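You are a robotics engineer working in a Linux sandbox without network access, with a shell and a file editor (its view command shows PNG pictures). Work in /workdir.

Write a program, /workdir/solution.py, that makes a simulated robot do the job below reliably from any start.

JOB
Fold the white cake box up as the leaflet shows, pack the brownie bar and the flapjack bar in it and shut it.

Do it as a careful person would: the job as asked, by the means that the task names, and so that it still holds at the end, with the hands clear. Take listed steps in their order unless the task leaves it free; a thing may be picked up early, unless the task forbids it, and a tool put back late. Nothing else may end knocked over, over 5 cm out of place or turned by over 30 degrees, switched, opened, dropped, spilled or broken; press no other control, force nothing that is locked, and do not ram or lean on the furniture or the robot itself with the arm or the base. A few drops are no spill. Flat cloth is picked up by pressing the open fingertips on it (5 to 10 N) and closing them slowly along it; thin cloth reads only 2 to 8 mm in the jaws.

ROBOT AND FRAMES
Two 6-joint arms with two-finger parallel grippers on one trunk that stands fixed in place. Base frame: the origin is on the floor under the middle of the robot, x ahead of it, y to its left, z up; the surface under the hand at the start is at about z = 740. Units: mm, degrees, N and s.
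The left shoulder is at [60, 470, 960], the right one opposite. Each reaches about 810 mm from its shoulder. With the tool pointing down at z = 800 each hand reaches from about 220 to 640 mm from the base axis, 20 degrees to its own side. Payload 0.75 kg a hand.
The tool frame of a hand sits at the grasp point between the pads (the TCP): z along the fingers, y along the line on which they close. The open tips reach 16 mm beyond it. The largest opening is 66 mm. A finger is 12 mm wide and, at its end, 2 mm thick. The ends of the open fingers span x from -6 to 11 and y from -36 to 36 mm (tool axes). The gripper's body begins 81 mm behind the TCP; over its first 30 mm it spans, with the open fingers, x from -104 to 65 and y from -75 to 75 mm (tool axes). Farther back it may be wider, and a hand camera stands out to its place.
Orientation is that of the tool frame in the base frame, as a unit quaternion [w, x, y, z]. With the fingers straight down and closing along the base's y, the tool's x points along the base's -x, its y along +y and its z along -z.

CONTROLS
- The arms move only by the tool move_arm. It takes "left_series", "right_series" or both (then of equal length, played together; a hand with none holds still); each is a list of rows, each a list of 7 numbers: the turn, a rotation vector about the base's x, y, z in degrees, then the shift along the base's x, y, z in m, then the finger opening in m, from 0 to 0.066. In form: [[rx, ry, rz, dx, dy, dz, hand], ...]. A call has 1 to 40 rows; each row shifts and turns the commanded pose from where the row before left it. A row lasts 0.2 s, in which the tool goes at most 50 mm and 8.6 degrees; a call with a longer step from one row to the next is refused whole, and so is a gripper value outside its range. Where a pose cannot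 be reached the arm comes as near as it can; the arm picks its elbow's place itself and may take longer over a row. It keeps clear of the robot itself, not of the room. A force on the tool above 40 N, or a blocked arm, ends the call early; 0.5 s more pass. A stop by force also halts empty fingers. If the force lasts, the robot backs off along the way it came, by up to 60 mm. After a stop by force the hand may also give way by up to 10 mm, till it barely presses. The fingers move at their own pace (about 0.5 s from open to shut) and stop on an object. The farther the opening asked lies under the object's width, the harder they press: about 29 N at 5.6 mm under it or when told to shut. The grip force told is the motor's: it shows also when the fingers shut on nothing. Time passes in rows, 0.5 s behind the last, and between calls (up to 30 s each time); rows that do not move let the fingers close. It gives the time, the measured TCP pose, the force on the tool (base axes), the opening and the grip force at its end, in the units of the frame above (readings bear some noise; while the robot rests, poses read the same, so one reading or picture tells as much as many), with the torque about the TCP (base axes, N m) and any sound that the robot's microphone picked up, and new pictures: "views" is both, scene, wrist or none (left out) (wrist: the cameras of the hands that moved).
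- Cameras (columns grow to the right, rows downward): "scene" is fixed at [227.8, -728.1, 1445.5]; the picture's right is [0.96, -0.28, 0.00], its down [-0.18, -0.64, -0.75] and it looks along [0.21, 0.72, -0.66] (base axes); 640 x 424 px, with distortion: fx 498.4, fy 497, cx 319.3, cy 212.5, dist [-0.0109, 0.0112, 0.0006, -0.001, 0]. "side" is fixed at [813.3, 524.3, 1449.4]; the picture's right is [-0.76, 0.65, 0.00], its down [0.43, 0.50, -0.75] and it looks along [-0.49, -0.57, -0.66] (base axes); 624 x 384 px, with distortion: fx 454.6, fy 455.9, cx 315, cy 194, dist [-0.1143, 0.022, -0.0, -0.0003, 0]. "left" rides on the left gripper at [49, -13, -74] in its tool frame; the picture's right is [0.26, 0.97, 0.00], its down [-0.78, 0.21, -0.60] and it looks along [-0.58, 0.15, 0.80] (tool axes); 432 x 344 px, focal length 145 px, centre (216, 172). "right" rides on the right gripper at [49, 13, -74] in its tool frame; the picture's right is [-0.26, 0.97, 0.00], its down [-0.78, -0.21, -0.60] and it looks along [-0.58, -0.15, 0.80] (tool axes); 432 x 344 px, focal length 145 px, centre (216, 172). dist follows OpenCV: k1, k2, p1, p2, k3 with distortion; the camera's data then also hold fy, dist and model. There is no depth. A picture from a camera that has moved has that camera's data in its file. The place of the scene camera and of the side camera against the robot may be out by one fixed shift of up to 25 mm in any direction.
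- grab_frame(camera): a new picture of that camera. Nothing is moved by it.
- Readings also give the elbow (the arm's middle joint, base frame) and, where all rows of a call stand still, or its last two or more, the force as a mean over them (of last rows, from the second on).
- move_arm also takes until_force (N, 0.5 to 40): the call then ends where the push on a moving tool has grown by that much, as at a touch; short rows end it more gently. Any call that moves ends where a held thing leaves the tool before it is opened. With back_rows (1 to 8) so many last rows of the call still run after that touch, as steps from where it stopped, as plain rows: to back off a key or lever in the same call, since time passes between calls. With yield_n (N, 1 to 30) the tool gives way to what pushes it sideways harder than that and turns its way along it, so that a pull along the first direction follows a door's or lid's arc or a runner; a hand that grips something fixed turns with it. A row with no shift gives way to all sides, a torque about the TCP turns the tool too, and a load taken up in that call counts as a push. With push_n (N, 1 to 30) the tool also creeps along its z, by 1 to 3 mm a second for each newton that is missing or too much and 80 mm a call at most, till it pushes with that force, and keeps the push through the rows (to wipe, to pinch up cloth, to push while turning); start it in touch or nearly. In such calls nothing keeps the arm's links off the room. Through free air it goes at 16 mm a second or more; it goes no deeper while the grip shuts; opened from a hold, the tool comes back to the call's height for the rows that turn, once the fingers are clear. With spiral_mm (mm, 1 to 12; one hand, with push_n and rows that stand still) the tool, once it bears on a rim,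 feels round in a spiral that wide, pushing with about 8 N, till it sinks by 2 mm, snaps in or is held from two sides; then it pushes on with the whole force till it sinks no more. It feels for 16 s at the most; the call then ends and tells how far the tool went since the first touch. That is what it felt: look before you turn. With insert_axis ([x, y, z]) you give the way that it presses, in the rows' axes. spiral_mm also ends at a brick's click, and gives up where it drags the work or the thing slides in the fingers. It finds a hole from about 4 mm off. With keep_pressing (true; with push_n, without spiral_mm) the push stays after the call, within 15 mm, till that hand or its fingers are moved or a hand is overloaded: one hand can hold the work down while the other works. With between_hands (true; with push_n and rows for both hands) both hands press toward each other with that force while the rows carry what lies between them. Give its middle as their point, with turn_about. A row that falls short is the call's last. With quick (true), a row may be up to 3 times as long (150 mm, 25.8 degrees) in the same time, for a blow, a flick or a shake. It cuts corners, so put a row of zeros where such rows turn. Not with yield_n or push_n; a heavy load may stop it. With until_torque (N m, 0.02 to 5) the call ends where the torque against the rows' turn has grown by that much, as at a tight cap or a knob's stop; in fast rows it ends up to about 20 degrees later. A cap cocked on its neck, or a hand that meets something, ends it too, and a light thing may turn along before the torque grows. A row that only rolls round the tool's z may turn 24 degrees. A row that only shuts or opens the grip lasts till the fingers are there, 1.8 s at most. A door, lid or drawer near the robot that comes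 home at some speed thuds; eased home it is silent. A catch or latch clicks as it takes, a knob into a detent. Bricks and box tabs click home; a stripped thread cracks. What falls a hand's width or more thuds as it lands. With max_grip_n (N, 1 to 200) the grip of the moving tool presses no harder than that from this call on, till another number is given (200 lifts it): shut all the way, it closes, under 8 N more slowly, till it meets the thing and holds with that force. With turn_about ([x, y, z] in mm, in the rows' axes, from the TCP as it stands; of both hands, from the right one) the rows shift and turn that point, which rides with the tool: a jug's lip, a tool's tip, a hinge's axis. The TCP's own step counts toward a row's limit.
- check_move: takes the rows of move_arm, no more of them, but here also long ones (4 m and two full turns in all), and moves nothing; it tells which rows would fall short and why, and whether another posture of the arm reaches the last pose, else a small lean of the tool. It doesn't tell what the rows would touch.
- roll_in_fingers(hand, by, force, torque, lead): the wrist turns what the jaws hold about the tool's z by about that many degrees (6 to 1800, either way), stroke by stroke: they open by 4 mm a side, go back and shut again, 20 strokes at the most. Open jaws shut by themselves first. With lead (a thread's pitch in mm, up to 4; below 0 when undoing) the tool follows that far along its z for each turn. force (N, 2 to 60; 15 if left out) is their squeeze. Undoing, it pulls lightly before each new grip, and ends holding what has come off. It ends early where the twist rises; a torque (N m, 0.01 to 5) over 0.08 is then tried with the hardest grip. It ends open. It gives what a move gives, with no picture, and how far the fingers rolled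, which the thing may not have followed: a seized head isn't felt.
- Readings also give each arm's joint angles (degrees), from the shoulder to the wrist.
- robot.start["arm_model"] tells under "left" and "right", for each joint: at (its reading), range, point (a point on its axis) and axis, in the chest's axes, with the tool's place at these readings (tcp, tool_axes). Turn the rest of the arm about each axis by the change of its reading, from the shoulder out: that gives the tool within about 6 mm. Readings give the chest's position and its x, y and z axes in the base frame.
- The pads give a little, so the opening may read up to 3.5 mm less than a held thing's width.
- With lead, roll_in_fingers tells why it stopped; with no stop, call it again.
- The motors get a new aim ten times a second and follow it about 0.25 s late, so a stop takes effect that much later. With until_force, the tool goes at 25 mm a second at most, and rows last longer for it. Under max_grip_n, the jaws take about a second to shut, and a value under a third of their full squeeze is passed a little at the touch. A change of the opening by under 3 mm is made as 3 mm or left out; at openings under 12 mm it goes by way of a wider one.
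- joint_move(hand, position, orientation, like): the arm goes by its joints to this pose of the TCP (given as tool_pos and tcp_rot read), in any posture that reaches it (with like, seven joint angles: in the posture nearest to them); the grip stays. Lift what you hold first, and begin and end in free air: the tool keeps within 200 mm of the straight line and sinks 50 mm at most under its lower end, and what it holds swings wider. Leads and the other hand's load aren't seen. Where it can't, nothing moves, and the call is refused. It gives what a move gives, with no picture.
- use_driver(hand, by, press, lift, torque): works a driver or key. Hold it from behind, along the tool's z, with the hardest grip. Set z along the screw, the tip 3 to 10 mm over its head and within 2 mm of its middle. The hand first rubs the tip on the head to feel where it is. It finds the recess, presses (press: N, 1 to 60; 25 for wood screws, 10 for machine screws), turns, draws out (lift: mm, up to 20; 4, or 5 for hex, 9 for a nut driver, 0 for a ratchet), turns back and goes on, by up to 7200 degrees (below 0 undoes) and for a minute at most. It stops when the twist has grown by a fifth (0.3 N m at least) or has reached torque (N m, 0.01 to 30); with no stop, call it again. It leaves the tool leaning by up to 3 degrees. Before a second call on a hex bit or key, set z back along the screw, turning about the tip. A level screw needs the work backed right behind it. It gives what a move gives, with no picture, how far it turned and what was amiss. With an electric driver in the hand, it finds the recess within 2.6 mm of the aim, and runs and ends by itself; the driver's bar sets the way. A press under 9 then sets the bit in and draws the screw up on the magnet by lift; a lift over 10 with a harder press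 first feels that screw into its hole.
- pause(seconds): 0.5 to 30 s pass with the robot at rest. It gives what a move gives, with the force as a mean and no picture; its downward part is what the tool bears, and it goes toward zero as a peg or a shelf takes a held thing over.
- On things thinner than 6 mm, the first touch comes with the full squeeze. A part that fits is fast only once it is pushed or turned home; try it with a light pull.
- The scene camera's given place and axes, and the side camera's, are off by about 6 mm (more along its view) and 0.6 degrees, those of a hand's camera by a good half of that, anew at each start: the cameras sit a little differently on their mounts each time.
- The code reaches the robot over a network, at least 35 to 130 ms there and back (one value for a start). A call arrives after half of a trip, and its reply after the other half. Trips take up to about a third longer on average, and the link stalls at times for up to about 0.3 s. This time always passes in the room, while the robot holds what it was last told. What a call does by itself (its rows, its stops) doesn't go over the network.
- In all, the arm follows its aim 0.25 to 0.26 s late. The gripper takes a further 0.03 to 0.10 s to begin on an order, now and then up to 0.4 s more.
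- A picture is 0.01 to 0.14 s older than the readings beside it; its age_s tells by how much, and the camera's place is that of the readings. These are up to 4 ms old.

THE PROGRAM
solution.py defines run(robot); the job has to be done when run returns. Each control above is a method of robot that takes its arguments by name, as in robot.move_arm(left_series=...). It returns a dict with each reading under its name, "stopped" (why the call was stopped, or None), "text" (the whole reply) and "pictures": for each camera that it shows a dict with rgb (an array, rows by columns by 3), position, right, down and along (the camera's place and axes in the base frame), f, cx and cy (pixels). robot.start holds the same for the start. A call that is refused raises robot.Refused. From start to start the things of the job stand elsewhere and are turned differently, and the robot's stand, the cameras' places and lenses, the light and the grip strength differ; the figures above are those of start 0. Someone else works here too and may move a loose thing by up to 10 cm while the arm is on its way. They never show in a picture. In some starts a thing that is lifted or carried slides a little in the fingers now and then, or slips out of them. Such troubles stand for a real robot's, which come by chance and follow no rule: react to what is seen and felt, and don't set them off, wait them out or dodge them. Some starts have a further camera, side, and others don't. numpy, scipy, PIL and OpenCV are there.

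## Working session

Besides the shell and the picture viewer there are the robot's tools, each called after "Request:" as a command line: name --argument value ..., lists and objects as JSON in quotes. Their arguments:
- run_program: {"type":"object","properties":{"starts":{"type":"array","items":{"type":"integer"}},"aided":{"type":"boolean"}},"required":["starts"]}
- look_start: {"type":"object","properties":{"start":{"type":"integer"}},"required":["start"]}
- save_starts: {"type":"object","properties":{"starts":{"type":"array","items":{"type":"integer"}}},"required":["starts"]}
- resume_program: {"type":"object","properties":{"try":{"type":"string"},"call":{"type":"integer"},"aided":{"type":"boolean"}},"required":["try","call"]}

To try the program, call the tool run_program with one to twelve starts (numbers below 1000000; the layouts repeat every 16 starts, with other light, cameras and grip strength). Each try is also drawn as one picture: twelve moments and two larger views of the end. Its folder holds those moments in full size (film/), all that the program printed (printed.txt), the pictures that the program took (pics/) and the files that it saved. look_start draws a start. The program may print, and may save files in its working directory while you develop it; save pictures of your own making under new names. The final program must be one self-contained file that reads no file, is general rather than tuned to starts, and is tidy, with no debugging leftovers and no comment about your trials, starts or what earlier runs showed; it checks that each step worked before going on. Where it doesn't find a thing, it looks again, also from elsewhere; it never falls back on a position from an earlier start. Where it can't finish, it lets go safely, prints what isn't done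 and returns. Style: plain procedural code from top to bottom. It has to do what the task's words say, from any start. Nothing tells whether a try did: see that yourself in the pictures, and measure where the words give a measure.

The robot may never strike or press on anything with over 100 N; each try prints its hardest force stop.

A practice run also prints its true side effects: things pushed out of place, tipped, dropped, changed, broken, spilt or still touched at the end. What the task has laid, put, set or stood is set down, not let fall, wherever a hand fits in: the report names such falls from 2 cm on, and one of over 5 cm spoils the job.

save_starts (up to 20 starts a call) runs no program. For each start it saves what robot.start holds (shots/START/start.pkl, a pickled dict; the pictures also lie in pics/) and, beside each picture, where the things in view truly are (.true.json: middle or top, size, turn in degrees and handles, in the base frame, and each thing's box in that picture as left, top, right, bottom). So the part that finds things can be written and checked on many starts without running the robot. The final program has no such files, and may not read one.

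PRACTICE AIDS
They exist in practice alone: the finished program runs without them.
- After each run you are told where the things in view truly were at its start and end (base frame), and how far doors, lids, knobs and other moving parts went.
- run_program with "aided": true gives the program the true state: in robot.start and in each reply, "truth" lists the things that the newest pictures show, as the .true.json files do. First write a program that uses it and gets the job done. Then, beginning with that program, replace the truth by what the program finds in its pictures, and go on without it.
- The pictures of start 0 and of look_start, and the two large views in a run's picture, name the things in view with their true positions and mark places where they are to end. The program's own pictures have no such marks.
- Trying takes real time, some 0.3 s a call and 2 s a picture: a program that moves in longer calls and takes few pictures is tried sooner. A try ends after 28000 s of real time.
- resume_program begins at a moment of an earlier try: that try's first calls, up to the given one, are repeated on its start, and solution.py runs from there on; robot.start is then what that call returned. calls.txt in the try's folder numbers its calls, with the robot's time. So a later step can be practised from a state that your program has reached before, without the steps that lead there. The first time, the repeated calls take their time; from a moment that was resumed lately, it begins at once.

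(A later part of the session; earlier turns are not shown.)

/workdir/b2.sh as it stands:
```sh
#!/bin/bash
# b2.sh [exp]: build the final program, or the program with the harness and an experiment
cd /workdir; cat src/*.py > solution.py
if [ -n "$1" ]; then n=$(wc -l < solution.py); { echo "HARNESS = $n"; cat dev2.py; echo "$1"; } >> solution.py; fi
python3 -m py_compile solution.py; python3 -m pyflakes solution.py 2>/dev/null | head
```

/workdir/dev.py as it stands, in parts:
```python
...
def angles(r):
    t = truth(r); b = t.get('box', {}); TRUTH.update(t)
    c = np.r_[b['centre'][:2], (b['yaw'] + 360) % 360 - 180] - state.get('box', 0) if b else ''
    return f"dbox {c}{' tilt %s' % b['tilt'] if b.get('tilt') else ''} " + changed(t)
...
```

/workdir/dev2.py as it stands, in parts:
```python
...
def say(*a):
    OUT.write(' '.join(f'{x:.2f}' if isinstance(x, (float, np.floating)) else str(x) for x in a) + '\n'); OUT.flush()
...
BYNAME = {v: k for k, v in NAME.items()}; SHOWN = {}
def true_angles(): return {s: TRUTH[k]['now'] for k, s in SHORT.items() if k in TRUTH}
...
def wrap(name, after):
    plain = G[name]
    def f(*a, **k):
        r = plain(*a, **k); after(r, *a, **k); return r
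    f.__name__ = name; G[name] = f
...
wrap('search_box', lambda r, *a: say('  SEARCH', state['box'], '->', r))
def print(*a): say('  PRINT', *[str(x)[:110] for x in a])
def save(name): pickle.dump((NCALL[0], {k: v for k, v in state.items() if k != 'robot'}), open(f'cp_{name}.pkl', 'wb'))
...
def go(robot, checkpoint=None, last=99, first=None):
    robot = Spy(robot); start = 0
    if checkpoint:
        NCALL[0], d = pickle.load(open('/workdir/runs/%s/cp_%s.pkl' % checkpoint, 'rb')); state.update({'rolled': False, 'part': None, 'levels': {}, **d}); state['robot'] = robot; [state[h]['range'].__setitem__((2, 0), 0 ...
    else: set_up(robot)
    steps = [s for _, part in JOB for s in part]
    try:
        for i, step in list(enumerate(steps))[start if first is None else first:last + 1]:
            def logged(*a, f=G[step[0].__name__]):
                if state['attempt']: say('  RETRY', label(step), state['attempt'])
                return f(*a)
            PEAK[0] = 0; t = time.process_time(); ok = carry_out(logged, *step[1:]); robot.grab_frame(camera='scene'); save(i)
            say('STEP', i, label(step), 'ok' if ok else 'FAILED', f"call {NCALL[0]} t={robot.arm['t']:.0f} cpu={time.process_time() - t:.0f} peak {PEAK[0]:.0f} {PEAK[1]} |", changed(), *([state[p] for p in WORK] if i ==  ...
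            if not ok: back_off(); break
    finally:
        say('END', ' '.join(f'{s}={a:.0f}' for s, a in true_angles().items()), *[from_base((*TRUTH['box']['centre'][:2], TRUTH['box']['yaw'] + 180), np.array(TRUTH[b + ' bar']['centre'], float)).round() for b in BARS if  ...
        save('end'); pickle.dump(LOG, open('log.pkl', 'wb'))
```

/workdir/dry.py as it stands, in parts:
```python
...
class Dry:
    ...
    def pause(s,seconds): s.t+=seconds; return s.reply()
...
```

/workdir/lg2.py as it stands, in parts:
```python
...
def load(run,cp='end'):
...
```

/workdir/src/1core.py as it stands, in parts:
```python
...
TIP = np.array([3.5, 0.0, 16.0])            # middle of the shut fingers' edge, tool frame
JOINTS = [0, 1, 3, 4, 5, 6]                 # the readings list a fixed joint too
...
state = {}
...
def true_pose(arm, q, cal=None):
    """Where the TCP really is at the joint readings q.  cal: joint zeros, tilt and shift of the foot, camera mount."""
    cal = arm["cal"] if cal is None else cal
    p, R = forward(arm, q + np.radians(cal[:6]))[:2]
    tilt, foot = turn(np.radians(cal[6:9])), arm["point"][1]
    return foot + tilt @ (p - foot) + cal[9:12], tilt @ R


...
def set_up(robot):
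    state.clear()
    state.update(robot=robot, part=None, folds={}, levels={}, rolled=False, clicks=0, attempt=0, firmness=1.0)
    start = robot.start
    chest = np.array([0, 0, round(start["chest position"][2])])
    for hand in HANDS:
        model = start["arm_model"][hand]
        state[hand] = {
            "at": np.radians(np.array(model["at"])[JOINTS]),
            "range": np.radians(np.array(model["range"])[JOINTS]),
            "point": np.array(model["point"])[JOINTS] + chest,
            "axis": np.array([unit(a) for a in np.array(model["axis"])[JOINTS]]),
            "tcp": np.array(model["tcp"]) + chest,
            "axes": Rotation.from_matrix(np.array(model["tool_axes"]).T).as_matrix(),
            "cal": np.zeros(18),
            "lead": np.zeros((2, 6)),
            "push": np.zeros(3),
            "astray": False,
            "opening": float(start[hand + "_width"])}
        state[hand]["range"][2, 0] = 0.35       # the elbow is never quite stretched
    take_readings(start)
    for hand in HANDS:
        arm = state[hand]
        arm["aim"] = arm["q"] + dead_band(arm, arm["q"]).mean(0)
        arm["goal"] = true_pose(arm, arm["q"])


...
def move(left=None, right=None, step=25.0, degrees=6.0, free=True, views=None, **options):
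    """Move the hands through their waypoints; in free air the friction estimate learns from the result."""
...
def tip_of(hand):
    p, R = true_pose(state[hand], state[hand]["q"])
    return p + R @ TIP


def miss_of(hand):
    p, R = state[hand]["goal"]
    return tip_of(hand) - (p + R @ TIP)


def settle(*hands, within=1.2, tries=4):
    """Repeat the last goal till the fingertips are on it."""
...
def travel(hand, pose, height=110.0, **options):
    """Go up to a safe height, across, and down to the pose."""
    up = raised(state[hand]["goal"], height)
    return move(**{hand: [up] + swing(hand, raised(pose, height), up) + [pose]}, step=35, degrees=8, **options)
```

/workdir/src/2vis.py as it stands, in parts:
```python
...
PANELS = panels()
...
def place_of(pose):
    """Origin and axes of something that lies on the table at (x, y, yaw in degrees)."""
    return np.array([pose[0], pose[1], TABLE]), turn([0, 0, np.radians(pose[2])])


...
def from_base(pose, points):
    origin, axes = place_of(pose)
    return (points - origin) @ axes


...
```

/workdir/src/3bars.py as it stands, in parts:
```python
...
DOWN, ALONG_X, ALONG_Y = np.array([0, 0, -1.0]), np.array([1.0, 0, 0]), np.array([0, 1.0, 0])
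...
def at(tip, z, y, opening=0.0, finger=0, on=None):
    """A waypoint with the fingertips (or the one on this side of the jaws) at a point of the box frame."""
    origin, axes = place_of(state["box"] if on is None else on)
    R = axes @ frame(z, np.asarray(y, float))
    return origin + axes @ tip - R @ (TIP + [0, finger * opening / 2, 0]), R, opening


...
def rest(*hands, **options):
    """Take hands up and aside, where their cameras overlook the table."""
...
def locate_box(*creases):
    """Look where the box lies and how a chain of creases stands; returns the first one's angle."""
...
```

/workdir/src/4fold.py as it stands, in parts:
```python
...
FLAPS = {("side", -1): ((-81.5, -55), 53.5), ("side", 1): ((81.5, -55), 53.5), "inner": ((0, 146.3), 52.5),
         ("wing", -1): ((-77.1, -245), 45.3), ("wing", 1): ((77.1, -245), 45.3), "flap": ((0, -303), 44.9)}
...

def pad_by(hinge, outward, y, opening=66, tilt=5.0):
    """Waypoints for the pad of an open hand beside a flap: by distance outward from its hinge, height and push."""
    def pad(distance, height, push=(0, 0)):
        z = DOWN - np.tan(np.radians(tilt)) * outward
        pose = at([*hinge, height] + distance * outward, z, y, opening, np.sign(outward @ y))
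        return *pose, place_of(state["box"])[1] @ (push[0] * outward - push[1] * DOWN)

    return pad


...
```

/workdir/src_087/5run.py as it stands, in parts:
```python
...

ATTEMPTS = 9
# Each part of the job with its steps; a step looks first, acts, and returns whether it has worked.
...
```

```bash
cd /workdir; for n in 088 095 097; do for d in runs/${n}_*; do echo -n "$(basename $d): "; grep RETRY $d/out.txt | awk '{k=$2" "$3; if ($3 ~ /^[0-9]+$/) k=$2; c[k]++} END {for (k in c) printf "%s x%d; ", k, c[k]}'; echo -n " | "; grep 'STEP 18 ' $d/out.txt | grep -o 'call [0-9]*'; done; done; cat runs/101_start116/out.txt | cut -c1-160
```

```text
088_start100: lift_flap RW x2; bring_blank x1;  | call 345
088_start101: lift_flap RS x1; lift_flap RW x4; lift_flap LW x1;  | call 332
088_start102: bring_blank x2; lift_flap LS x1;  | call 406
088_start103: bring_blank x1; fold_ear -1 x2;  | call 408
088_start96: lift_flap RW x5; bring_blank x1; lift_flap IW x1;  | call 363
088_start97: bring_blank x1;  | call 332
088_start98: bring_blank x1; stand_lid x1; lift_flap LW x1;  | call 344
088_start99: bring_blank x1; stand_lid x2; pack brownie x1;  | call 357
095_start104: bring_blank x1; lift_flap LS x1; lift_flap LW x1;  | call 352
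095_start105: bring_blank x1;  | call 342
095_start106:  | call 326
095_start107: roll_front x1; bring_blank x1;  | call 394
095_start108: lift_flap RW x1; bring_blank x1;  | call 348
095_start109: lift_flap RW x1; bring_blank x1; lift_flap LS x1; lift_flap LW x2;  | call 370
095_start110: lift_flap RS x1; pack flapjack x1; lift_flap RW x1; bring_blank x1; lift_flap LS x1; lift_flap LW x2;  | call 376
095_start111: lift_flap LS x8;  | 097_start111:  | call 323
097_start112: lift_flap RW x3; bring_blank x1;  | call 319
097_start113: lift_flap RW x1; bring_blank x1;  | call 337
097_start114: lift_flap RW x1; bring_blank x1;  | call 371
097_start115: lift_flap RW x2; bring_blank x1;  | call 349
097_start116: lift_flap RW x4; bring_blank x1; lift_flap LW x1;  | call 353
097_start117: shut x8; pack flapjack x6; stand_lid x3; pack brownie x4;  | call 341
097_start118: bring_blank x2;  | call 387
  #358 located [392.1  99.3   0.2] dbox [ 4.9 -3.3 -0.2] bare 0.002 | RS=90 LS=90 RBE=87 LBE=94 FW=90 WT=92 IW=88
  #367 located [391.1 100.    0.2] dbox [ 4.9 -3.  -0.2] bare 0.004 RW 0/0 | 
LIFT RW False {('wing', -1): np.float64(3.5999999999999996)}
  RETRY lift_flap RW 1
  #372 located [390.9 100.6   0.2] dbox [ 5.1 -3.6 -0.2] bare 0.004 | 
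  #381 located [392.6 102.5   0.6] dbox [ 4.4 -3.5 -0.6] bare 0.007 RW 0/0 | 
LIFT RW False {('wing', -1): np.float64(3.0999999999999996)}
  RETRY lift_flap RW 2
  #386 located [393.2 102.2   0.5] dbox [ 3.8 -3.2 -0.5] bare 0.002 | 
  #398 located [392.9 103.6   0.4] dbox [ 4.1 -2.6 -0.4] bare 0.003 RW 0/0 | 
LIFT RW False {('wing', -1): np.float64(3.8)}
  RETRY lift_flap RW 3
  #403 located [393.  103.4   0.4] dbox [ 4.  -2.4 -0.4] bare 0.004 | 
  #412 located [394.5 106.    0.6] dbox [ 5.5 -3.  -0.6] bare 0.006 RW 1/0 | 
LIFT RW False {('wing', -1): np.float64(3.3)}
  RETRY lift_flap RW 4
  #417 located [395.2 105.7   0.5] dbox [ 4.8 -2.7 -0.5] bare 0.002 | 
  #428 located [395.1 108.1   0.6] dbox [ 4.9 -3.1 -0.6] bare 0.004 RW 3/4 | RW=4
LIFT RW False {('wing', -1): np.float64(2.8)}
  RETRY lift_flap RW 5
  #433 located [395.6 108.2   0.5] dbox [ 4.4 -3.2 -0.5] bare 0.004 | 
LIFT RW True {('wing', -1): np.float64(2.8)}
STEP 19 lift_flap RW ok call 440 t=826 cpu=3 peak 32 r lift_flap:1053 | RW=19
  #445 located [395.7 108.5   0.4] dbox [ 4.3 -3.5 -0.4] bare 0.003 | 
  #458 located [396.2 107.2   0.4] dbox [ 4.8 -3.2 -0.4] bare 0.003 LW 6/5 | LW=5
LIFT LW False {('wing', -1): np.float64(2.8), ('wing', 1): np.float64(3.5999999999999996)}
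  RETRY lift_flap LW 1
  #463 located [396.6 107.7   0.3] dbox [ 4.4 -3.7 -0.3] bare 0.005 | 
LIFT LW True {('wing', -1): np.float64(2.8), ('wing', 1): np.float64(3.5999999999999996)}
STEP 20 lift_flap LW ok call 474 t=871 cpu=1 peak 29 r lift_flap:1053 | LW=18
  #479 located [396.4 106.6  -0.1] dbox [ 4.6 -2.6  0.1] bare 0.002 | 
LIFT LF True {('wing', -1): np.float64(2.8), ('wing', 1): np.float64(3.5999999999999996)}
STEP 21 lift_flap LF ok call 487 t=892 cpu=0 peak 30 r lift_flap:1044 | LF=17
END RS=90 LS=90 RBE=87 LBE=94 FW=90 WT=92 IW=88 BW=-0 LID=0 RW=19 LW=18 LF=17 [ 47. 239.   9.] [152. 251.   9.]
```

```bash
cd /workdir; grep -E 'RETRY|PRINT|END|STEP 2[5-9]' runs/097_start117/out.txt | cut -c1-150 | awk '{k=$0; if (k!=p) print; p=k}' | tail -32 | grep -v RETRY | uniq -c
```

```text
      1 STEP 27 pack brownie 22 ok call 608 t=1078 cpu=7 peak 18 l pack:1388>carry_bar:889>set_down:854>settle:292 | BW=41
      6   PRINT Cut short: the box isn't where it was
      1 STEP 28 pack flapjack -40 ok call 707 t=1182 cpu=10 peak 22 l pack:1388>carry_bar:889>set_down:854>settle:292 | 
      8   PRINT Cut short: the box isn't where it was
      1 STEP 29 shut ok call 870 t=1391 cpu=21 peak 20 l shut:1444>tuck_flap:1430 | 
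      1 END RS=90 LS=91 RFE=90 LFE=90 RBE=90 LBE=90 FW=90 WT=92 IW=87 BW=41 LID=93 RW=94 LW=99 LF=87 [ 0. 26. 12.] [  3. -38.  12.]
```

```bash
cd /workdir; cat > exp_lift6.py <<'EOF'
P = dict(pin=12, level=3.5, low=1.8, rows=14, press=15, squeeze=6, press2=20, squeeze2=9)
def lift_flap(name):
    (hinge, length), outward, shift = FLAPS[name], PANELS[name][1], np.zeros(3)
    hand, pin, angle = "right", P['pin'], 36
    y, wide = ALONG_Y if outward[1] else -ALONG_X, length + pin + 5
    level = P['level']
    light = P['press'] + 5 * (1 + outward[0]); firm = P['press2'] + 5 * (1 + outward[0])
    def fingers(tipped, height, opening, press=0.0, width=None):
        z = DOWN + np.tan(np.radians(tipped)) * outward
        p, R, _ = at([*hinge, height] - pin * outward, z, y, width or opening, -np.sign(outward @ y))
        return p + shift, R, opening, press * DOWN
    def pinch(tipped, press):
        s = np.radians(tipped)
        return fingers(tipped, 2, length - 8, press, pin * np.cos(s) + np.sqrt(length ** 2 - (pin * np.sin(s)) ** 2))
    def tips():
        p, R = true_pose(state[hand], state[hand]['q']); w = state[hand]['width']
        e = [from_base(state['box'], p + R @ (TIP + [0, s * w / 2, 0])) - [*hinge, 0] for s in (-1, 1)]
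        e.sort(key=lambda v: v @ outward)
        return f"[{e[0] @ outward:.0f} w{w - length:.0f} t{np.degrees(np.arcsin((e[1][2] - e[0][2]) / w)):.1f} F{np.linalg.norm(state['robot'].arm[hand + '_wrist_force']):.0f}]"
    rest("left")
    travel(hand, fingers(-level, 25, wide), 70)
    locate_box()
    move(**{hand: fingers(-level, 14, wide)})
    for _ in range(4):
        settle(hand)
        move(**{hand: [fingers(-level, 2, wide), fingers(-level, 2, wide, min(20, light))]}, step=4, free=False)
        off = (miss_of(hand) + shift) * [1, 1, 0]
        if abs(off @ place_of(state["box"])[1] @ outward) < 2:
            break
        shift -= 0.8 * off
        move(**{hand: [fingers(-level, 3, wide), fingers(-level, 14, wide)]}, step=4, free=False)
    else:
        return False
    log = tips()
    move(**{hand: [pinch(-a, light) for a in (level, level, *np.linspace(level, P['low'], P['rows']))]}, free=False, max_grip_n=P['squeeze'])
    log += tips()
    tipping = [pinch(a, light) for a in (-1, 0, 1, 2.5)] + [pinch(a, firm) for a in np.linspace(4, angle, 10)]
    squeeze = move(**{hand: tipping}, free=False, max_grip_n=P['squeeze2'])[hand + "_grip_force"]
    log += tips()
    move(**{hand: [fingers(angle, 3, wide - 4, 4), fingers(angle, 10, wide)]}, step=8, free=False, max_grip_n=200)
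    move(**{hand: fingers(angle / 2, 70, 66)}, step=15)
    state["folds"][name] = 17 if squeeze > 3 else 5
    seen = locate_box(name)
    say('LIFT', BYNAME[name], log, f"g{squeeze:.0f}", f"{true_angles().get(BYNAME[name], -99):.1f}")
    return squeeze > 3 or seen > 10
def any_resume(robot, runs, step, last):
    """Find the checkpoint that belongs to this resumed start by its joint angles."""
    q = np.radians(np.array(robot.start['right_joint angles'])[JOINTS]) if 'right_joint angles' in robot.start else None
    t = robot.start['t']
    best = min(runs, key=lambda r: abs(t - float([l for l in open(f'/workdir/runs/{r}/out.txt') if l.startswith(f'STEP {step} ')][0].split('t=')[1].split()[0])))
    say('CP', best, t); go(robot, (best, step), last=last)
EOF
grep -h 'STEP 18 ' runs/097_*/out.txt runs/088_start101/out.txt runs/088_start96/out.txt runs/088_start100/out.txt | cut -c1-60
./b2.sh "$(cat exp_lift6.py)
def run(robot): any_resume(robot, ['097_start112','097_start115','097_start116','088_start101','088_start96'], 18, 21)"
```

```text
STEP 18 move_on LID ok call 323 t=669 cpu=1 peak 18 l move_o
STEP 18 move_on LID ok call 319 t=650 cpu=1 peak 20 l move_o
STEP 18 move_on LID ok call 337 t=660 cpu=1 peak 20 l move_o
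STEP 18 move_on LID ok call 371 t=737 cpu=1 peak 20 l move_o
STEP 18 move_on LID ok call 349 t=693 cpu=1 peak 21 l move_o
STEP 18 move_on LID ok call 353 t=713 cpu=1 peak 18 l move_o
STEP 18 move_on LID ok call 341 t=686 cpu=1 peak 22 l move_o
STEP 18 move_on LID ok call 387 t=759 cpu=2 peak 21 l move_o
STEP 18 move_on LID ok call 332 t=661 cpu=1 peak 14 l move_o
STEP 18 move_on LID ok call 363 t=714 cpu=1 peak 21 l move_o
STEP 18 move_on LID ok call 345 t=685 cpu=1 peak 18 l move_o
```

```bash
cd /workdir; python3 - <<'EOF'
import pickle
L=pickle.load(open('runs/101_start116/log.pkl','rb'))
print([k for k in L[0][1].keys()])
EOF
./b2.sh "$(cat exp_lift6.py)
def run(robot): any_resume(robot, ['097_start112','097_start115','097_start116','088_start101','088_start100'], 18, 21)"
```

```text
['stopped', 'text', 'taken', 'truth', 'pictures']
```

```bash
cd /workdir; python3 - <<'EOF'
import pickle
L=pickle.load(open('runs/101_start116/log.pkl','rb'))
print(L[0][1]['taken'], L[0][1]['text'][:200])
EOF
```

```text
 taken
```

```bash
cd /workdir; python3 - <<'EOF'
s=open('exp_lift6.py').read()
a=s.index('    q = np.radians(np.array(robot.start'); b=s.index('    best = min(')
s=s[:a]+"    t = robot.pause(seconds=0.5)['t'] - 1\n"+s[b:]
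open('exp_lift6.py','w').write(s)
EOF
./b2.sh "$(cat exp_lift6.py)
def run(robot): any_resume(robot, ['097_start112','097_start115','097_start116','088_start101','088_start100'], 18, 21)"
```

```text
(no output)
```

Request:
resume_program --try "097_start116" --call 353 --aided true

```text
start 116: the program ran to its end; ended at 781 s after 50 calls; force stops 0; side effects: none; picture: runs/102_start116/film.png
truly, at the start (base frame, mm): white cake box middle [449.0, -41.0, 741.0], turned 150.0 degrees; brownie bar middle [270.0, 239.0, 749.0], turned -120.0 degrees; white cake box inside top [448.0, -42.0, 743.0], turned 150.0 degrees; flapjack bar middle [476.0, 199.0, 749.0], turned 111.0 degrees; white cake box right back ear middle [300.0, -84.0, 741.0], turned to 0.0 degrees (shut 90.0, open 0.0); white cake box back wall middle [393.0, -139.0, 741.0], turned to -0.0 degrees (shut 90.0, open 0.0); white cake box right side middle [356.0, 13.0, 741.0], turned to -0.0 degrees (shut 90.0, open 0.0); white cake box right lid wing middle [253.0, -187.0, 741.0], turned to 0.0 degrees (shut 90.0, open 0.0); white cake box lid middle [339.0, -233.0, 741.0], turned to 0.0 degrees (shut 90.0, open 0.0); white cake box left back ear middle [487.0, -192.0, 741.0], turned to 0.0 degrees (shut 90.0, open 0.0); white cake box right front ear middle [412.0, 111.0, 741.0], turned to -0.0 degrees (shut 90.0, open 0.0); white cake box left side middle [543.0, -95.0, 741.0], turned to -0.0 degrees (shut 90.0, open 0.0); white cake box left lid wing middle [422.0, -284.0, 741.0], turned to 0.0 degrees (shut 90.0, open 0.0); white cake box front wall middle [506.0, 58.0, 741.0], turned to -0.0 degrees (shut 90.0, open 0.0); white cake box lid flap middle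 [288.0, -322.0, 741.0], turned to 0.0 degrees (shut 90.0, open 0.0); white cake box inner wall middle [535.0, 109.0, 741.0], turned to -0.0 degrees (shut 90.0, open 0.0)
truly, at the end (base frame, mm): white cake box middle [401.0, 99.0, 742.0], turned 179.0 degrees; brownie bar middle [448.0, 342.0, 749.0], turned -54.0 degrees; white cake box inside top [401.0, 97.0, 743.0], turned 179.0 degrees; flapjack bar middle [553.0, 354.0, 749.0], turned 120.0 degrees; white cake box lid flap middle [396.0, -225.0, 748.0], turned to 18.3 degrees (shut 90.0, open 0.0); white cake box lid middle [398.0, -122.0, 741.0], turned to 0.0 degrees (shut 90.0, open 0.0); white cake box left lid wing middle [494.0, -127.0, 748.0], turned to 18.6 degrees (shut 90.0, open 0.0); white cake box right lid wing middle [301.0, -124.0, 748.0], turned to 18.2 degrees (shut 90.0, open 0.0); white cake box wall top middle [402.0, 182.0, 794.0], turned to 91.6 degrees (shut 90.0, open 0.0); white cake box back wall middle [399.0, -14.0, 742.0], turned to -0.0 degrees (shut 90.0, open 0.0); white cake box front wall middle [402.0, 186.0, 768.0], turned to 89.5 degrees (shut 90.0, open 0.0); white cake box inner wall middle [402.0, 179.0, 768.0], turned to 87.7 degrees (shut 90.0, open 0.0); white cake box right back ear middle [347.0, 15.0, 768.0], turned to 86.7 degrees (shut 90.0, open 0.0); white cake box left back ear middle [452.0, 17.0, 768.0], turned to 93.9 degrees (shut 90.0, open 0.0); white cake box right side middle [319.0, 100.0, 768.0], turned to 90.1 degrees (shut 90.0, open 0.0); white cake box left side middle [482.0, 98.0, 768.0], turned to 89.7 degrees (shut 90.0, open 0.0)
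truly, parts that move: white cake box right back ear turns from 90 (shut) to 0 (open) degrees: 0 at the start, 0 to 86.7 on the way, 86.7 at the end; white cake box back wall turns from 90 (shut) to 0 (open) degrees: -0 at the start, -0.3 to -0 on the way, -0 at the end; white cake box right side turns from 90 (shut) to 0 (open) degrees: -0 at the start, -0 to 90.1 on the way, 90.1 at the end; white cake box right lid wing turns from 90 (shut) to 0 (open) degrees: 0 at the start, 0 to 43.7 on the way, 18.2 at the end; white cake box lid turns from 90 (shut) to 0 (open) degrees: 0 at the start, 0 to 0.2 on the way, 0 at the end; white cake box left back ear turns from 90 (shut) to 0 (open) degrees: 0 at the start, 0 to 93.9 on the way, 93.9 at the end; white cake box right front ear turns from 90 (shut) to 0 (open) degrees: -0 at the start, -0 to -0 on the way, -0 at the end; white cake box left side turns from 90 (shut) to 0 (open) degrees: -0 at the start, -0 to 89.7 on the way, 89.7 at the end
```

```bash
cd /workdir; d=$(ls -d runs/* | tail -1); grep -E 'CP|LIFT|STOP|FAILED' $d/out.txt | cut -c1-150; tail -3 $d/printed.txt
```

```text
CP 097_start116 713.10
LIFT RW [-13 w17 t-3.6 F24][-5 w5 t-2.0 F26][-4 w1 t36.6 F27] g6 18.2
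LIFT LW [-11 w16 t-3.3 F32][-10 w7 t-2.2 F24][-11 w3 t36.0 F23] g7 18.6
LIFT LF [-11 w17 t-3.1 F35][-7 w8 t-1.8 F26][-7 w3 t36.0 F32] g7 18.3
```

Request:
resume_program --try "097_start112" --call 319 --aided true

```text
start 112: the program ran to its end; ended at 722 s after 50 calls; force stops 0; side effects: none; picture: runs/103_start112/film.png
truly, at the start (base frame, mm): white cake box middle [415.0, -58.0, 741.0], turned -161.0 degrees; brownie bar middle [340.0, 301.0, 749.0], turned -92.0 degrees; white cake box inside top [415.0, -60.0, 743.0], turned -161.0 degrees; flapjack bar middle [527.0, 154.0, 749.0], turned -102.0 degrees; white cake box right side middle [312.0, -94.0, 741.0], turned to -0.0 degrees (shut 90.0, open 0.0); white cake box right back ear middle [349.0, -200.0, 741.0], turned to 0.0 degrees (shut 90.0, open 0.0); white cake box right front ear middle [276.0, 13.0, 741.0], turned to -0.0 degrees (shut 90.0, open 0.0); white cake box back wall middle [452.0, -165.0, 741.0], turned to -0.0 degrees (shut 90.0, open 0.0); white cake box front wall middle [378.0, 49.0, 741.0], turned to -0.0 degrees (shut 90.0, open 0.0); white cake box wall top middle [368.0, 77.0, 741.0], turned to -0.0 degrees (shut 90.0, open 0.0); white cake box left side middle [517.0, -23.0, 741.0], turned to -0.0 degrees (shut 90.0, open 0.0); white cake box inner wall middle [358.0, 105.0, 741.0], turned to -0.0 degrees (shut 90.0, open 0.0); white cake box left back ear middle [553.0, -130.0, 741.0], turned to 0.0 degrees (shut 90.0, open 0.0); white cake box left front ear middle [480.0, 83.0, 741.0], turned to -0.0 degrees (shut 90.0, open 0.0); white cake box right lid wing middle [396.0, -303.0, 741.0], turned to 0.0 degrees (shut 90.0, open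 0.0); white cake box lid middle [487.0, -268.0, 741.0], turned to 0.0 degrees (shut 90.0, open 0.0)
truly, at the end (base frame, mm): white cake box middle [400.0, 104.0, 742.0], turned 179.0 degrees; brownie bar middle [340.0, 301.0, 749.0], turned -92.0 degrees; white cake box inside top [400.0, 103.0, 743.0], turned 179.0 degrees; flapjack bar middle [466.0, 314.0, 749.0], turned -89.0 degrees; white cake box lid flap middle [393.0, -219.0, 748.0], turned to 17.2 degrees (shut 90.0, open 0.0); white cake box lid middle [395.0, -117.0, 741.0], turned to 0.0 degrees (shut 90.0, open 0.0); white cake box left lid wing middle [492.0, -122.0, 748.0], turned to 18.7 degrees (shut 90.0, open 0.0); white cake box right lid wing middle [298.0, -118.0, 747.0], turned to 16.3 degrees (shut 90.0, open 0.0); white cake box wall top middle [402.0, 188.0, 795.0], turned to 88.8 degrees (shut 90.0, open 0.0); white cake box back wall middle [397.0, -9.0, 742.0], turned to -0.0 degrees (shut 90.0, open 0.0); white cake box right front ear middle [350.0, 189.0, 768.0], turned to 89.6 degrees (shut 90.0, open 0.0); white cake box front wall middle [402.0, 191.0, 768.0], turned to 89.5 degrees (shut 90.0, open 0.0); white cake box inner wall middle [402.0, 184.0, 768.0], turned to 90.5 degrees (shut 90.0, open 0.0); white cake box left back ear middle [450.0, 18.0, 768.0], turned to 86.2 degrees (shut 90.0, open 0.0); white cake box right back ear middle [346.0, 21.0, 768.0], turned to 87.1 degrees (shut 90.0, open 0.0); white cake box left front ear middle [454.0, 187.0, 768.0], turned to 89.6 degrees (shut 90.0, open 0.0)
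truly, parts that move: white cake box right side turns from 90 (shut) to 0 (open) degrees: -0 at the start, -0 to 154.9 on the way, 89.9 at the end; white cake box right back ear turns from 90 (shut) to 0 (open) degrees: 0 at the start, -58.8 to 158.1 on the way, 87.1 at the end; white cake box right front ear turns from 90 (shut) to 0 (open) degrees: -0 at the start, -58.9 to 149.1 on the way, 89.6 at the end; white cake box back wall turns from 90 (shut) to 0 (open) degrees: -0 at the start, -0.8 to -0 on the way, -0 at the end; white cake box front wall turns from 90 (shut) to 0 (open) degrees: -0 at the start, -0.1 to 90.6 on the way, 89.5 at the end; white cake box wall top turns from 90 (shut) to 0 (open) degrees: -0 at the start, -0.1 to 97.7 on the way, 88.8 at the end; white cake box left side turns from 90 (shut) to 0 (open) degrees: -0 at the start, -0 to 157.9 on the way, 90.1 at the end; white cake box inner wall turns from 90 (shut) to 0 (open) degrees: -0 at the start, -0 to 110.8 on the way, 90.5 at the end
```

Request:
resume_program --try "097_start115" --call 349 --aided true

```text
start 115: the program ran to its end; ended at 789 s after 68 calls; force stops 1, the hardest at 43 N; side effects: none; picture: runs/104_start115/film.png
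truly, at the start (base frame, mm): white cake box middle [361.0, -89.0, 741.0], turned -163.0 degrees; brownie bar middle [331.0, 212.0, 749.0], turned 78.0 degrees; white cake box inside top [361.0, -90.0, 743.0], turned -163.0 degrees; flapjack bar middle [466.0, 150.0, 749.0], turned 61.0 degrees; white cake box inner wall middle [311.0, 77.0, 741.0], turned to -0.0 degrees (shut 90.0, open 0.0); white cake box wall top middle [320.0, 48.0, 741.0], turned to -0.0 degrees (shut 90.0, open 0.0); white cake box left front ear middle [432.0, 50.0, 741.0], turned to -0.0 degrees (shut 90.0, open 0.0); white cake box front wall middle [328.0, 20.0, 741.0], turned to -0.0 degrees (shut 90.0, open 0.0); white cake box right side middle [257.0, -120.0, 741.0], turned to -0.0 degrees (shut 90.0, open 0.0); white cake box right front ear middle [225.0, -12.0, 741.0], turned to -0.0 degrees (shut 90.0, open 0.0); white cake box left side middle [464.0, -58.0, 741.0], turned to -0.0 degrees (shut 90.0, open 0.0); white cake box right back ear middle [290.0, -228.0, 741.0], turned to 0.0 degrees (shut 90.0, open 0.0); white cake box back wall middle [393.0, -197.0, 741.0], turned to -0.0 degrees (shut 90.0, open 0.0); white cake box left back ear middle [497.0, -166.0, 741.0], turned to 0.0 degrees (shut 90.0, open 0.0); white cake box right lid wing middle [332.0, -332.0, 741.0], turned to 0.0 degrees (shut 90.0, open 0.0); white cake box lid middle [424.0, -301.0, 741.0], turned to 0.0 degrees (shut 90.0, open 0.0)
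truly, at the end (base frame, mm): white cake box middle [397.0, 109.0, 742.0], turned 179.0 degrees; brownie bar middle [443.0, 373.0, 749.0], turned 133.0 degrees; white cake box inside top [397.0, 107.0, 743.0], turned 179.0 degrees; flapjack bar middle [539.0, 388.0, 749.0], turned 122.0 degrees; white cake box lid flap middle [390.0, -214.0, 751.0], turned to 26.0 degrees (shut 90.0, open 0.0); white cake box lid middle [392.0, -112.0, 741.0], turned to 0.0 degrees (shut 90.0, open 0.0); white cake box left lid wing middle [489.0, -118.0, 748.0], turned to 19.0 degrees (shut 90.0, open 0.0); white cake box right lid wing middle [295.0, -114.0, 746.0], turned to 12.2 degrees (shut 90.0, open 0.0); white cake box wall top middle [399.0, 192.0, 795.0], turned to 89.2 degrees (shut 90.0, open 0.0); white cake box right front ear middle [347.0, 193.0, 768.0], turned to 89.6 degrees (shut 90.0, open 0.0); white cake box front wall middle [399.0, 196.0, 768.0], turned to 89.5 degrees (shut 90.0, open 0.0); white cake box inner wall middle [399.0, 188.0, 768.0], turned to 90.0 degrees (shut 90.0, open 0.0); white cake box back wall middle [395.0, -5.0, 742.0], turned to -0.0 degrees (shut 90.0, open 0.0); white cake box left front ear middle [451.0, 191.0, 767.0], turned to 89.6 degrees (shut 90.0, open 0.0); white cake box left back ear middle [447.0, 23.0, 767.0], turned to 87.1 degrees (shut 90.0, open 0.0); white cake box right back ear middle [343.0, 27.0, 768.0], turned to 89.7 degrees (shut 90.0, open 0.0)
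truly, parts that move: white cake box inner wall turns from 90 (shut) to 0 (open) degrees: -0 at the start, -0 to 111.3 on the way, 90 at the end; white cake box wall top turns from 90 (shut) to 0 (open) degrees: -0 at the start, -0 to 97.5 on the way, 89.2 at the end; white cake box left front ear turns from 90 (shut) to 0 (open) degrees: -0 at the start, -64.7 to 149.3 on the way, 89.6 at the end; white cake box front wall turns from 90 (shut) to 0 (open) degrees: -0 at the start, -0.1 to 90.6 on the way, 89.5 at the end; white cake box right side turns from 90 (shut) to 0 (open) degrees: -0 at the start, -0 to 154.5 on the way, 90 at the end; white cake box right front ear turns from 90 (shut) to 0 (open) degrees: -0 at the start, -57.5 to 150.5 on the way, 89.6 at the end; white cake box left side turns from 90 (shut) to 0 (open) degrees: -0 at the start, -0 to 156.8 on the way, 91.4 at the end; white cake box right back ear turns from 90 (shut) to 0 (open) degrees: 0 at the start, -57.5 to 159.2 on the way, 89.7 at the end
```

Request:
resume_program --try "088_start101" --call 332 --aided true

```text
start 101: the program ran to its end; ended at 749 s after 66 calls; force stops 0; side effects: none; picture: runs/105_start101/film.png
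truly, at the start (base frame, mm): white cake box middle [409.0, -111.0, 741.0], turned -175.0 degrees; brownie bar middle [314.0, 228.0, 749.0], turned 164.0 degrees; white cake box inside top [410.0, -112.0, 743.0], turned -175.0 degrees; flapjack bar middle [477.0, 253.0, 749.0], turned 139.0 degrees; white cake box right side middle [302.0, -120.0, 741.0], turned to -0.0 degrees (shut 90.0, open 0.0); white cake box right front ear middle [292.0, -7.0, 741.0], turned to -0.0 degrees (shut 90.0, open 0.0); white cake box front wall middle [400.0, 2.0, 741.0], turned to -0.0 degrees (shut 90.0, open 0.0); white cake box right back ear middle [311.0, -232.0, 741.0], turned to 0.0 degrees (shut 90.0, open 0.0); white cake box back wall middle [419.0, -223.0, 741.0], turned to -0.0 degrees (shut 90.0, open 0.0); white cake box wall top middle [397.0, 32.0, 741.0], turned to -0.0 degrees (shut 90.0, open 0.0); white cake box inner wall middle [395.0, 61.0, 741.0], turned to -0.0 degrees (shut 90.0, open 0.0); white cake box left side middle [517.0, -101.0, 741.0], turned to -0.0 degrees (shut 90.0, open 0.0); white cake box left front ear middle [508.0, 11.0, 741.0], turned to -0.0 degrees (shut 90.0, open 0.0); white cake box left back ear middle [527.0, -214.0, 741.0], turned to 0.0 degrees (shut 90.0, open 0.0); white cake box right lid wing middle [331.0, -343.0, 741.0], turned to 0.0 degrees (shut 90.0, open 0.0); white cake box lid middle [428.0, -331.0, 741.0], turned to 0.0 degrees (shut 90.0, open 0.0)
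truly, at the end (base frame, mm): white cake box middle [387.0, 100.0, 742.0], turned 180.0 degrees; brownie bar middle [408.0, 342.0, 749.0], turned -91.0 degrees; white cake box inside top [387.0, 98.0, 743.0], turned 180.0 degrees; flapjack bar middle [526.0, 312.0, 749.0], turned 90.0 degrees; white cake box lid flap middle [386.0, -224.0, 748.0], turned to 18.2 degrees (shut 90.0, open 0.0); white cake box lid middle [387.0, -122.0, 741.0], turned to 0.0 degrees (shut 90.0, open 0.0); white cake box left lid wing middle [482.0, -125.0, 750.0], turned to 24.4 degrees (shut 90.0, open 0.0); white cake box right lid wing middle [290.0, -125.0, 747.0], turned to 16.8 degrees (shut 90.0, open 0.0); white cake box wall top middle [388.0, 183.0, 795.0], turned to 80.9 degrees (shut 90.0, open 0.0); white cake box back wall middle [387.0, -14.0, 742.0], turned to -0.0 degrees (shut 90.0, open 0.0); white cake box front wall middle [388.0, 186.0, 768.0], turned to 89.5 degrees (shut 90.0, open 0.0); white cake box inner wall middle [388.0, 179.0, 769.0], turned to 98.3 degrees (shut 90.0, open 0.0); white cake box right back ear middle [335.0, 14.0, 768.0], turned to 85.7 degrees (shut 90.0, open 0.0); white cake box left back ear middle [439.0, 17.0, 767.0], turned to 91.4 degrees (shut 90.0, open 0.0); white cake box left front ear middle [439.0, 183.0, 767.0], turned to 89.6 degrees (shut 90.0, open 0.0); white cake box right side middle [306.0, 100.0, 768.0], turned to 90.4 degrees (shut 90.0, open 0.0)
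truly, parts that move: white cake box right side turns from 90 (shut) to 0 (open) degrees: -0 at the start, -0 to 158.4 on the way, 90.4 at the end; white cake box right front ear turns from 90 (shut) to 0 (open) degrees: -0 at the start, -70.2 to 146.6 on the way, 89.6 at the end; white cake box front wall turns from 90 (shut) to 0 (open) degrees: -0 at the start, -0.1 to 90.5 on the way, 89.5 at the end; white cake box right back ear turns from 90 (shut) to 0 (open) degrees: 0 at the start, -70.2 to 158.6 on the way, 85.7 at the end; white cake box back wall turns from 90 (shut) to 0 (open) degrees: -0 at the start, -1.3 to 0.1 on the way, -0 at the end; white cake box wall top turns from 90 (shut) to 0 (open) degrees: -0 at the start, -0 to 98.2 on the way, 80.9 at the end; white cake box inner wall turns from 90 (shut) to 0 (open) degrees: -0 at the start, -0 to 112.3 on the way, 98.3 at the end; white cake box left side turns from 90 (shut) to 0 (open) degrees: -0 at the start, -0 to 159.7 on the way, 91.4 at the end
```

Request:
resume_program --try "088_start100" --call 345 --aided true

```text
start 100: the program ran to its end; ended at 779 s after 69 calls; force stops 0; side effects: none; picture: runs/106_start100/film.png
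truly, at the start (base frame, mm): white cake box middle [449.0, -41.0, 741.0], turned 150.0 degrees; brownie bar middle [270.0, 239.0, 749.0], turned -120.0 degrees; white cake box inside top [448.0, -42.0, 743.0], turned 150.0 degrees; flapjack bar middle [476.0, 199.0, 749.0], turned 111.0 degrees; white cake box right front ear middle [412.0, 111.0, 741.0], turned to -0.0 degrees (shut 90.0, open 0.0); white cake box right back ear middle [300.0, -84.0, 741.0], turned to 0.0 degrees (shut 90.0, open 0.0); white cake box right lid wing middle [253.0, -187.0, 741.0], turned to 0.0 degrees (shut 90.0, open 0.0); white cake box back wall middle [393.0, -139.0, 741.0], turned to -0.0 degrees (shut 90.0, open 0.0); white cake box right side middle [356.0, 13.0, 741.0], turned to -0.0 degrees (shut 90.0, open 0.0); white cake box lid middle [339.0, -233.0, 741.0], turned to 0.0 degrees (shut 90.0, open 0.0); white cake box inner wall middle [535.0, 109.0, 741.0], turned to -0.0 degrees (shut 90.0, open 0.0); white cake box wall top middle [521.0, 83.0, 741.0], turned to -0.0 degrees (shut 90.0, open 0.0); white cake box front wall middle [506.0, 58.0, 741.0], turned to -0.0 degrees (shut 90.0, open 0.0); white cake box lid flap middle [288.0, -322.0, 741.0], turned to 0.0 degrees (shut 90.0, open 0.0); white cake box left back ear middle [487.0, -192.0, 741.0], turned to 0.0 degrees (shut 90.0, open 0.0); white cake box left lid wing middle [422.0, -284.0, 741.0], turned to 0.0 degrees (shut 90.0, open 0.0)
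truly, at the end (base frame, mm): white cake box middle [399.0, 100.0, 742.0], turned 178.0 degrees; brownie bar middle [439.0, 360.0, 749.0], turned -40.0 degrees; white cake box inside top [398.0, 98.0, 743.0], turned 178.0 degrees; flapjack bar middle [540.0, 385.0, 749.0], turned 121.0 degrees; white cake box lid flap middle [388.0, -224.0, 748.0], turned to 17.8 degrees (shut 90.0, open 0.0); white cake box lid middle [391.0, -122.0, 741.0], turned to 0.0 degrees (shut 90.0, open 0.0); white cake box left lid wing middle [487.0, -128.0, 749.0], turned to 20.5 degrees (shut 90.0, open 0.0); white cake box right lid wing middle [294.0, -122.0, 747.0], turned to 16.6 degrees (shut 90.0, open 0.0); white cake box wall top middle [401.0, 183.0, 795.0], turned to 80.4 degrees (shut 90.0, open 0.0); white cake box back wall middle [395.0, -14.0, 742.0], turned to -0.0 degrees (shut 90.0, open 0.0); white cake box right front ear middle [349.0, 185.0, 768.0], turned to 89.6 degrees (shut 90.0, open 0.0); white cake box front wall middle [401.0, 186.0, 768.0], turned to 89.6 degrees (shut 90.0, open 0.0); white cake box inner wall middle [401.0, 179.0, 769.0], turned to 98.8 degrees (shut 90.0, open 0.0); white cake box right back ear middle [343.0, 16.0, 768.0], turned to 85.6 degrees (shut 90.0, open 0.0); white cake box left back ear middle [447.0, 14.0, 767.0], turned to 89.3 degrees (shut 90.0, open 0.0); white cake box left front ear middle [453.0, 181.0, 767.0], turned to 89.6 degrees (shut 90.0, open 0.0)
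truly, parts that move: white cake box right front ear turns from 90 (shut) to 0 (open) degrees: -0 at the start, -54.5 to 150.6 on the way, 89.6 at the end; white cake box right back ear turns from 90 (shut) to 0 (open) degrees: 0 at the start, -54.4 to 158.5 on the way, 85.6 at the end; white cake box right lid wing turns from 90 (shut) to 0 (open) degrees: 0 at the start, 0 to 42.4 on the way, 16.6 at the end; white cake box back wall turns from 90 (shut) to 0 (open) degrees: -0 at the start, -0.5 to 0.6 on the way, -0 at the end; white cake box right side turns from 90 (shut) to 0 (open) degrees: -0 at the start, -0 to 153.6 on the way, 89.9 at the end; white cake box lid turns from 90 (shut) to 0 (open) degrees: 0 at the start, -0.1 to 0.1 on the way, 0 at the end; white cake box inner wall turns from 90 (shut) to 0 (open) degrees: -0 at the start, -0 to 110.3 on the way, 98.8 at the end; white cake box wall top turns from 90 (shut) to 0 (open) degrees: -0 at the start, -0.1 to 94.7 on the way, 80.4 at the end
```

```bash
cd /workdir; for d in $(ls -d runs/* | tail -4); do grep -E 'CP|LIFT|STOP|FAILED' $d/out.txt | cut -c1-150; tail -3 $d/printed.txt; done
```

```text
CP 097_start112 651.20
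LIFT RW [-10 w17 t-3.4 F28][-5 w4 t-1.4 F20][1 w-3 t37.7 F25] g5 16.3
LIFT LW [-11 w16 t-3.3 F26][-9 w7 t-2.0 F25][-9 w1 t36.3 F18] g6 18.7
LIFT LF [-12 w16 t-3.4 F25][-6 w5 t-1.4 F24][-5 w1 t36.4 F30] g7 17.2
CP 097_start115 693.60
LIFT RW [-13 w16 t-3.7 F29][-6 w5 t-1.5 F24][-5 w-9 t36.1 F19] g0 12.2
LIFT LW [-11 w16 t-3.6 F24][-12 w9 t-2.2 F25][-14 w5 t35.7 F21] g6 19.0
  STOP 392  stopped in row 2 (right hand): the force on the tool passed its limit at 43 N (the readings are [ 2. -0.  2.] [-2. -2.  7.]
LIFT LF [-12 w17 t-3.5 F30][-6 w1 t-1.9 F20][-1 w-6 t36.6 F27] g5 26.0
CP 088_start101 661.50
LIFT RW [-12 w17 t-3.5 F25][-5 w5 t-2.0 F23][-2 w-1 t36.6 F30] g6 16.8
LIFT LW [-13 w16 t-3.9 F26][-6 w5 t-1.9 F26][-7 w-11 t35.8 F19] g0 9.7
LIFT LW [-10 w17 t-3.0 F24][-8 w6 t-2.1 F25][-9 w2 t36.4 F25] g6 24.4
LIFT LF [-11 w17 t-3.2 F32][-6 w6 t-1.5 F29][-6 w2 t36.3 F32] g6 18.2
CP 088_start100 686.20
LIFT RW [-13 w16 t-3.5 F27][-4 w4 t-1.4 F22][-1 w-1 t37.3 F28] g6 16.6
LIFT LW [-11 w16 t-3.2 F27][-11 w7 t-2.0 F21][-12 w-7 t35.4 F16] g0 2.3
LIFT LW [-11 w16 t-3.1 F27][-11 w8 t-1.8 F25][-12 w3 t35.8 F18] g6 20.5
LIFT LF [-11 w16 t-3.4 F25][-6 w6 t-1.3 F24][-5 w1 t36.3 F27] g8 17.8
```

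```bash
cd /workdir; cp -r src src_101; python3 - <<'EOF'
s=open('src/4fold.py').read()
a=s.index('def lift_flap(name):'); b=s.index('def pad_by(')
new='''def lift_flap(name):
    """Pin the card beside a crease with one fingertip, take the flat flap's edge on the other pad, and tip the hand.

    The hand lands with its weight on the outer tip, which slides along the table to the edge as the tilt is eased."""
    (hinge, length), outward, shift = FLAPS[name], PANELS[name][1], np.zeros(3)
    hand, pin, angle = ("left", 4.5, 33.5) if name == "inner" else ("right", min(12.0, 61 - length), 36.5)
    y, wide = ALONG_Y if outward[1] else -ALONG_X, length + pin + 5
    tilt = state["tilts"].get(name, 2.35 + 0.1 * pin + 0.15 * outward[0])
    # The joints' friction adds to the press at a near flap and takes from it at a far one.
    light, firm = 18 + 4 * outward[0], 25 + 5 * outward[0]

    def fingers(tipped, height, opening, press=0.0, width=None):
        z = DOWN + np.tan(np.radians(tipped)) * outward
        p, R, _ = at([*hinge, height] - pin * outward, z, y, width or opening, -np.sign(outward @ y))
        return p + shift, R, opening, press * DOWN

    def pinch(tipped, press):
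        return fingers(tipped, 2, length - 8, press, length + pin * np.cos(np.radians(tipped)))

    def inner_tip():
        return from_base(state["box"], tip_of(hand)) @ outward - state[hand]["width"] / 2

    if hand == "right":
        rest("left")
    travel(hand, fingers(-tilt, 25, wide), 70)
    locate_box()
    move(**{hand: fingers(-tilt, 14, wide)})
    for _ in range(4):
        settle(hand)
        move(**{hand: [fingers(-tilt, 2, wide), fingers(-tilt, 2, wide, light)]}, step=4, free=False)
        off = (miss_of(hand) + shift) * [1, 1, 0]
        if abs(off @ place_of(state["box"])[1] @ outward) < 2:
            break
        shift -= 0.8 * off
        move(**{hand: [fingers(-tilt, 3, wide), fingers(-tilt, 14, wide)]}, step=4, free=False)
    else:
        return False
    landed = inner_tip()
    move(**{hand: [pinch(a - tilt, light) for a in (0, 0, *np.linspace(0, 1.6, 14))]}, free=False, max_grip_n=6)
    skidded = inner_tip() - landed > pin / 2 + 2
    tipping = [pinch(a, light) for a in (-1, 0, 1, 2.5)] + [pinch(a, firm) for a in np.linspace(4, angle, 10)]
    squeeze = move(**{hand: tipping}, free=False, max_grip_n=9)[hand + "_grip_force"]
    move(**{hand: [fingers(angle, 3, wide - 4, 4), fingers(angle, 10, wide)]}, step=8, free=False, max_grip_n=200)
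    move(**{hand: fingers(angle / 2, 70, 66)}, step=15)
    state["folds"][name] = 17 if squeeze > 3 else 5
    if squeeze > 3 or locate_box(name) > 10:
        return True
    state["tilts"][name] = np.clip(tilt + (-0.5 if skidded else 0.4), 1.5, 5.0)
    return False


'''
s=s[:a]+new+s[b:]
open('src/4fold.py','w').write(s)
s=open('src/1core.py').read().replace('levels={}','tilts={}'); open('src/1core.py','w').write(s)
s=open('src/5run.py').read().replace('ATTEMPTS = 9','ATTEMPTS = 12'); open('src/5run.py','w').write(s)
s=open('dev2.py').read().replace("'levels': {}","'tilts': {}")
s=s.replace("def print(*a):","""LIFT = ['']
def _tips(r, *a, **k):
    import sys
    f = sys._getframe(2)
    if f.f_code.co_name == 'lift_flap' and k.get('max_grip_n') in (6, 9):
        v = f.f_locals; LIFT[0] += f"[{v['inner_tip']() - v['landed']:.0f} w{state[v['hand']]['width'] - v['length']:.0f} g{r[v['hand'] + '_grip_force']:.0f}]"
wrap('move', _tips)
def _lift(r, n): say('  LIFT', BYNAME[n], r, LIFT[0], state['tilts'].get(n, '')); LIFT[0] = ''
wrap('lift_flap', _lift)
def print(*a):""")
open('dev2.py','w').write(s)
EOF
grep -n 'levels' src/*.py; ./b2.sh 'def run(robot): go(robot)'
```

```text
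(no output)
```

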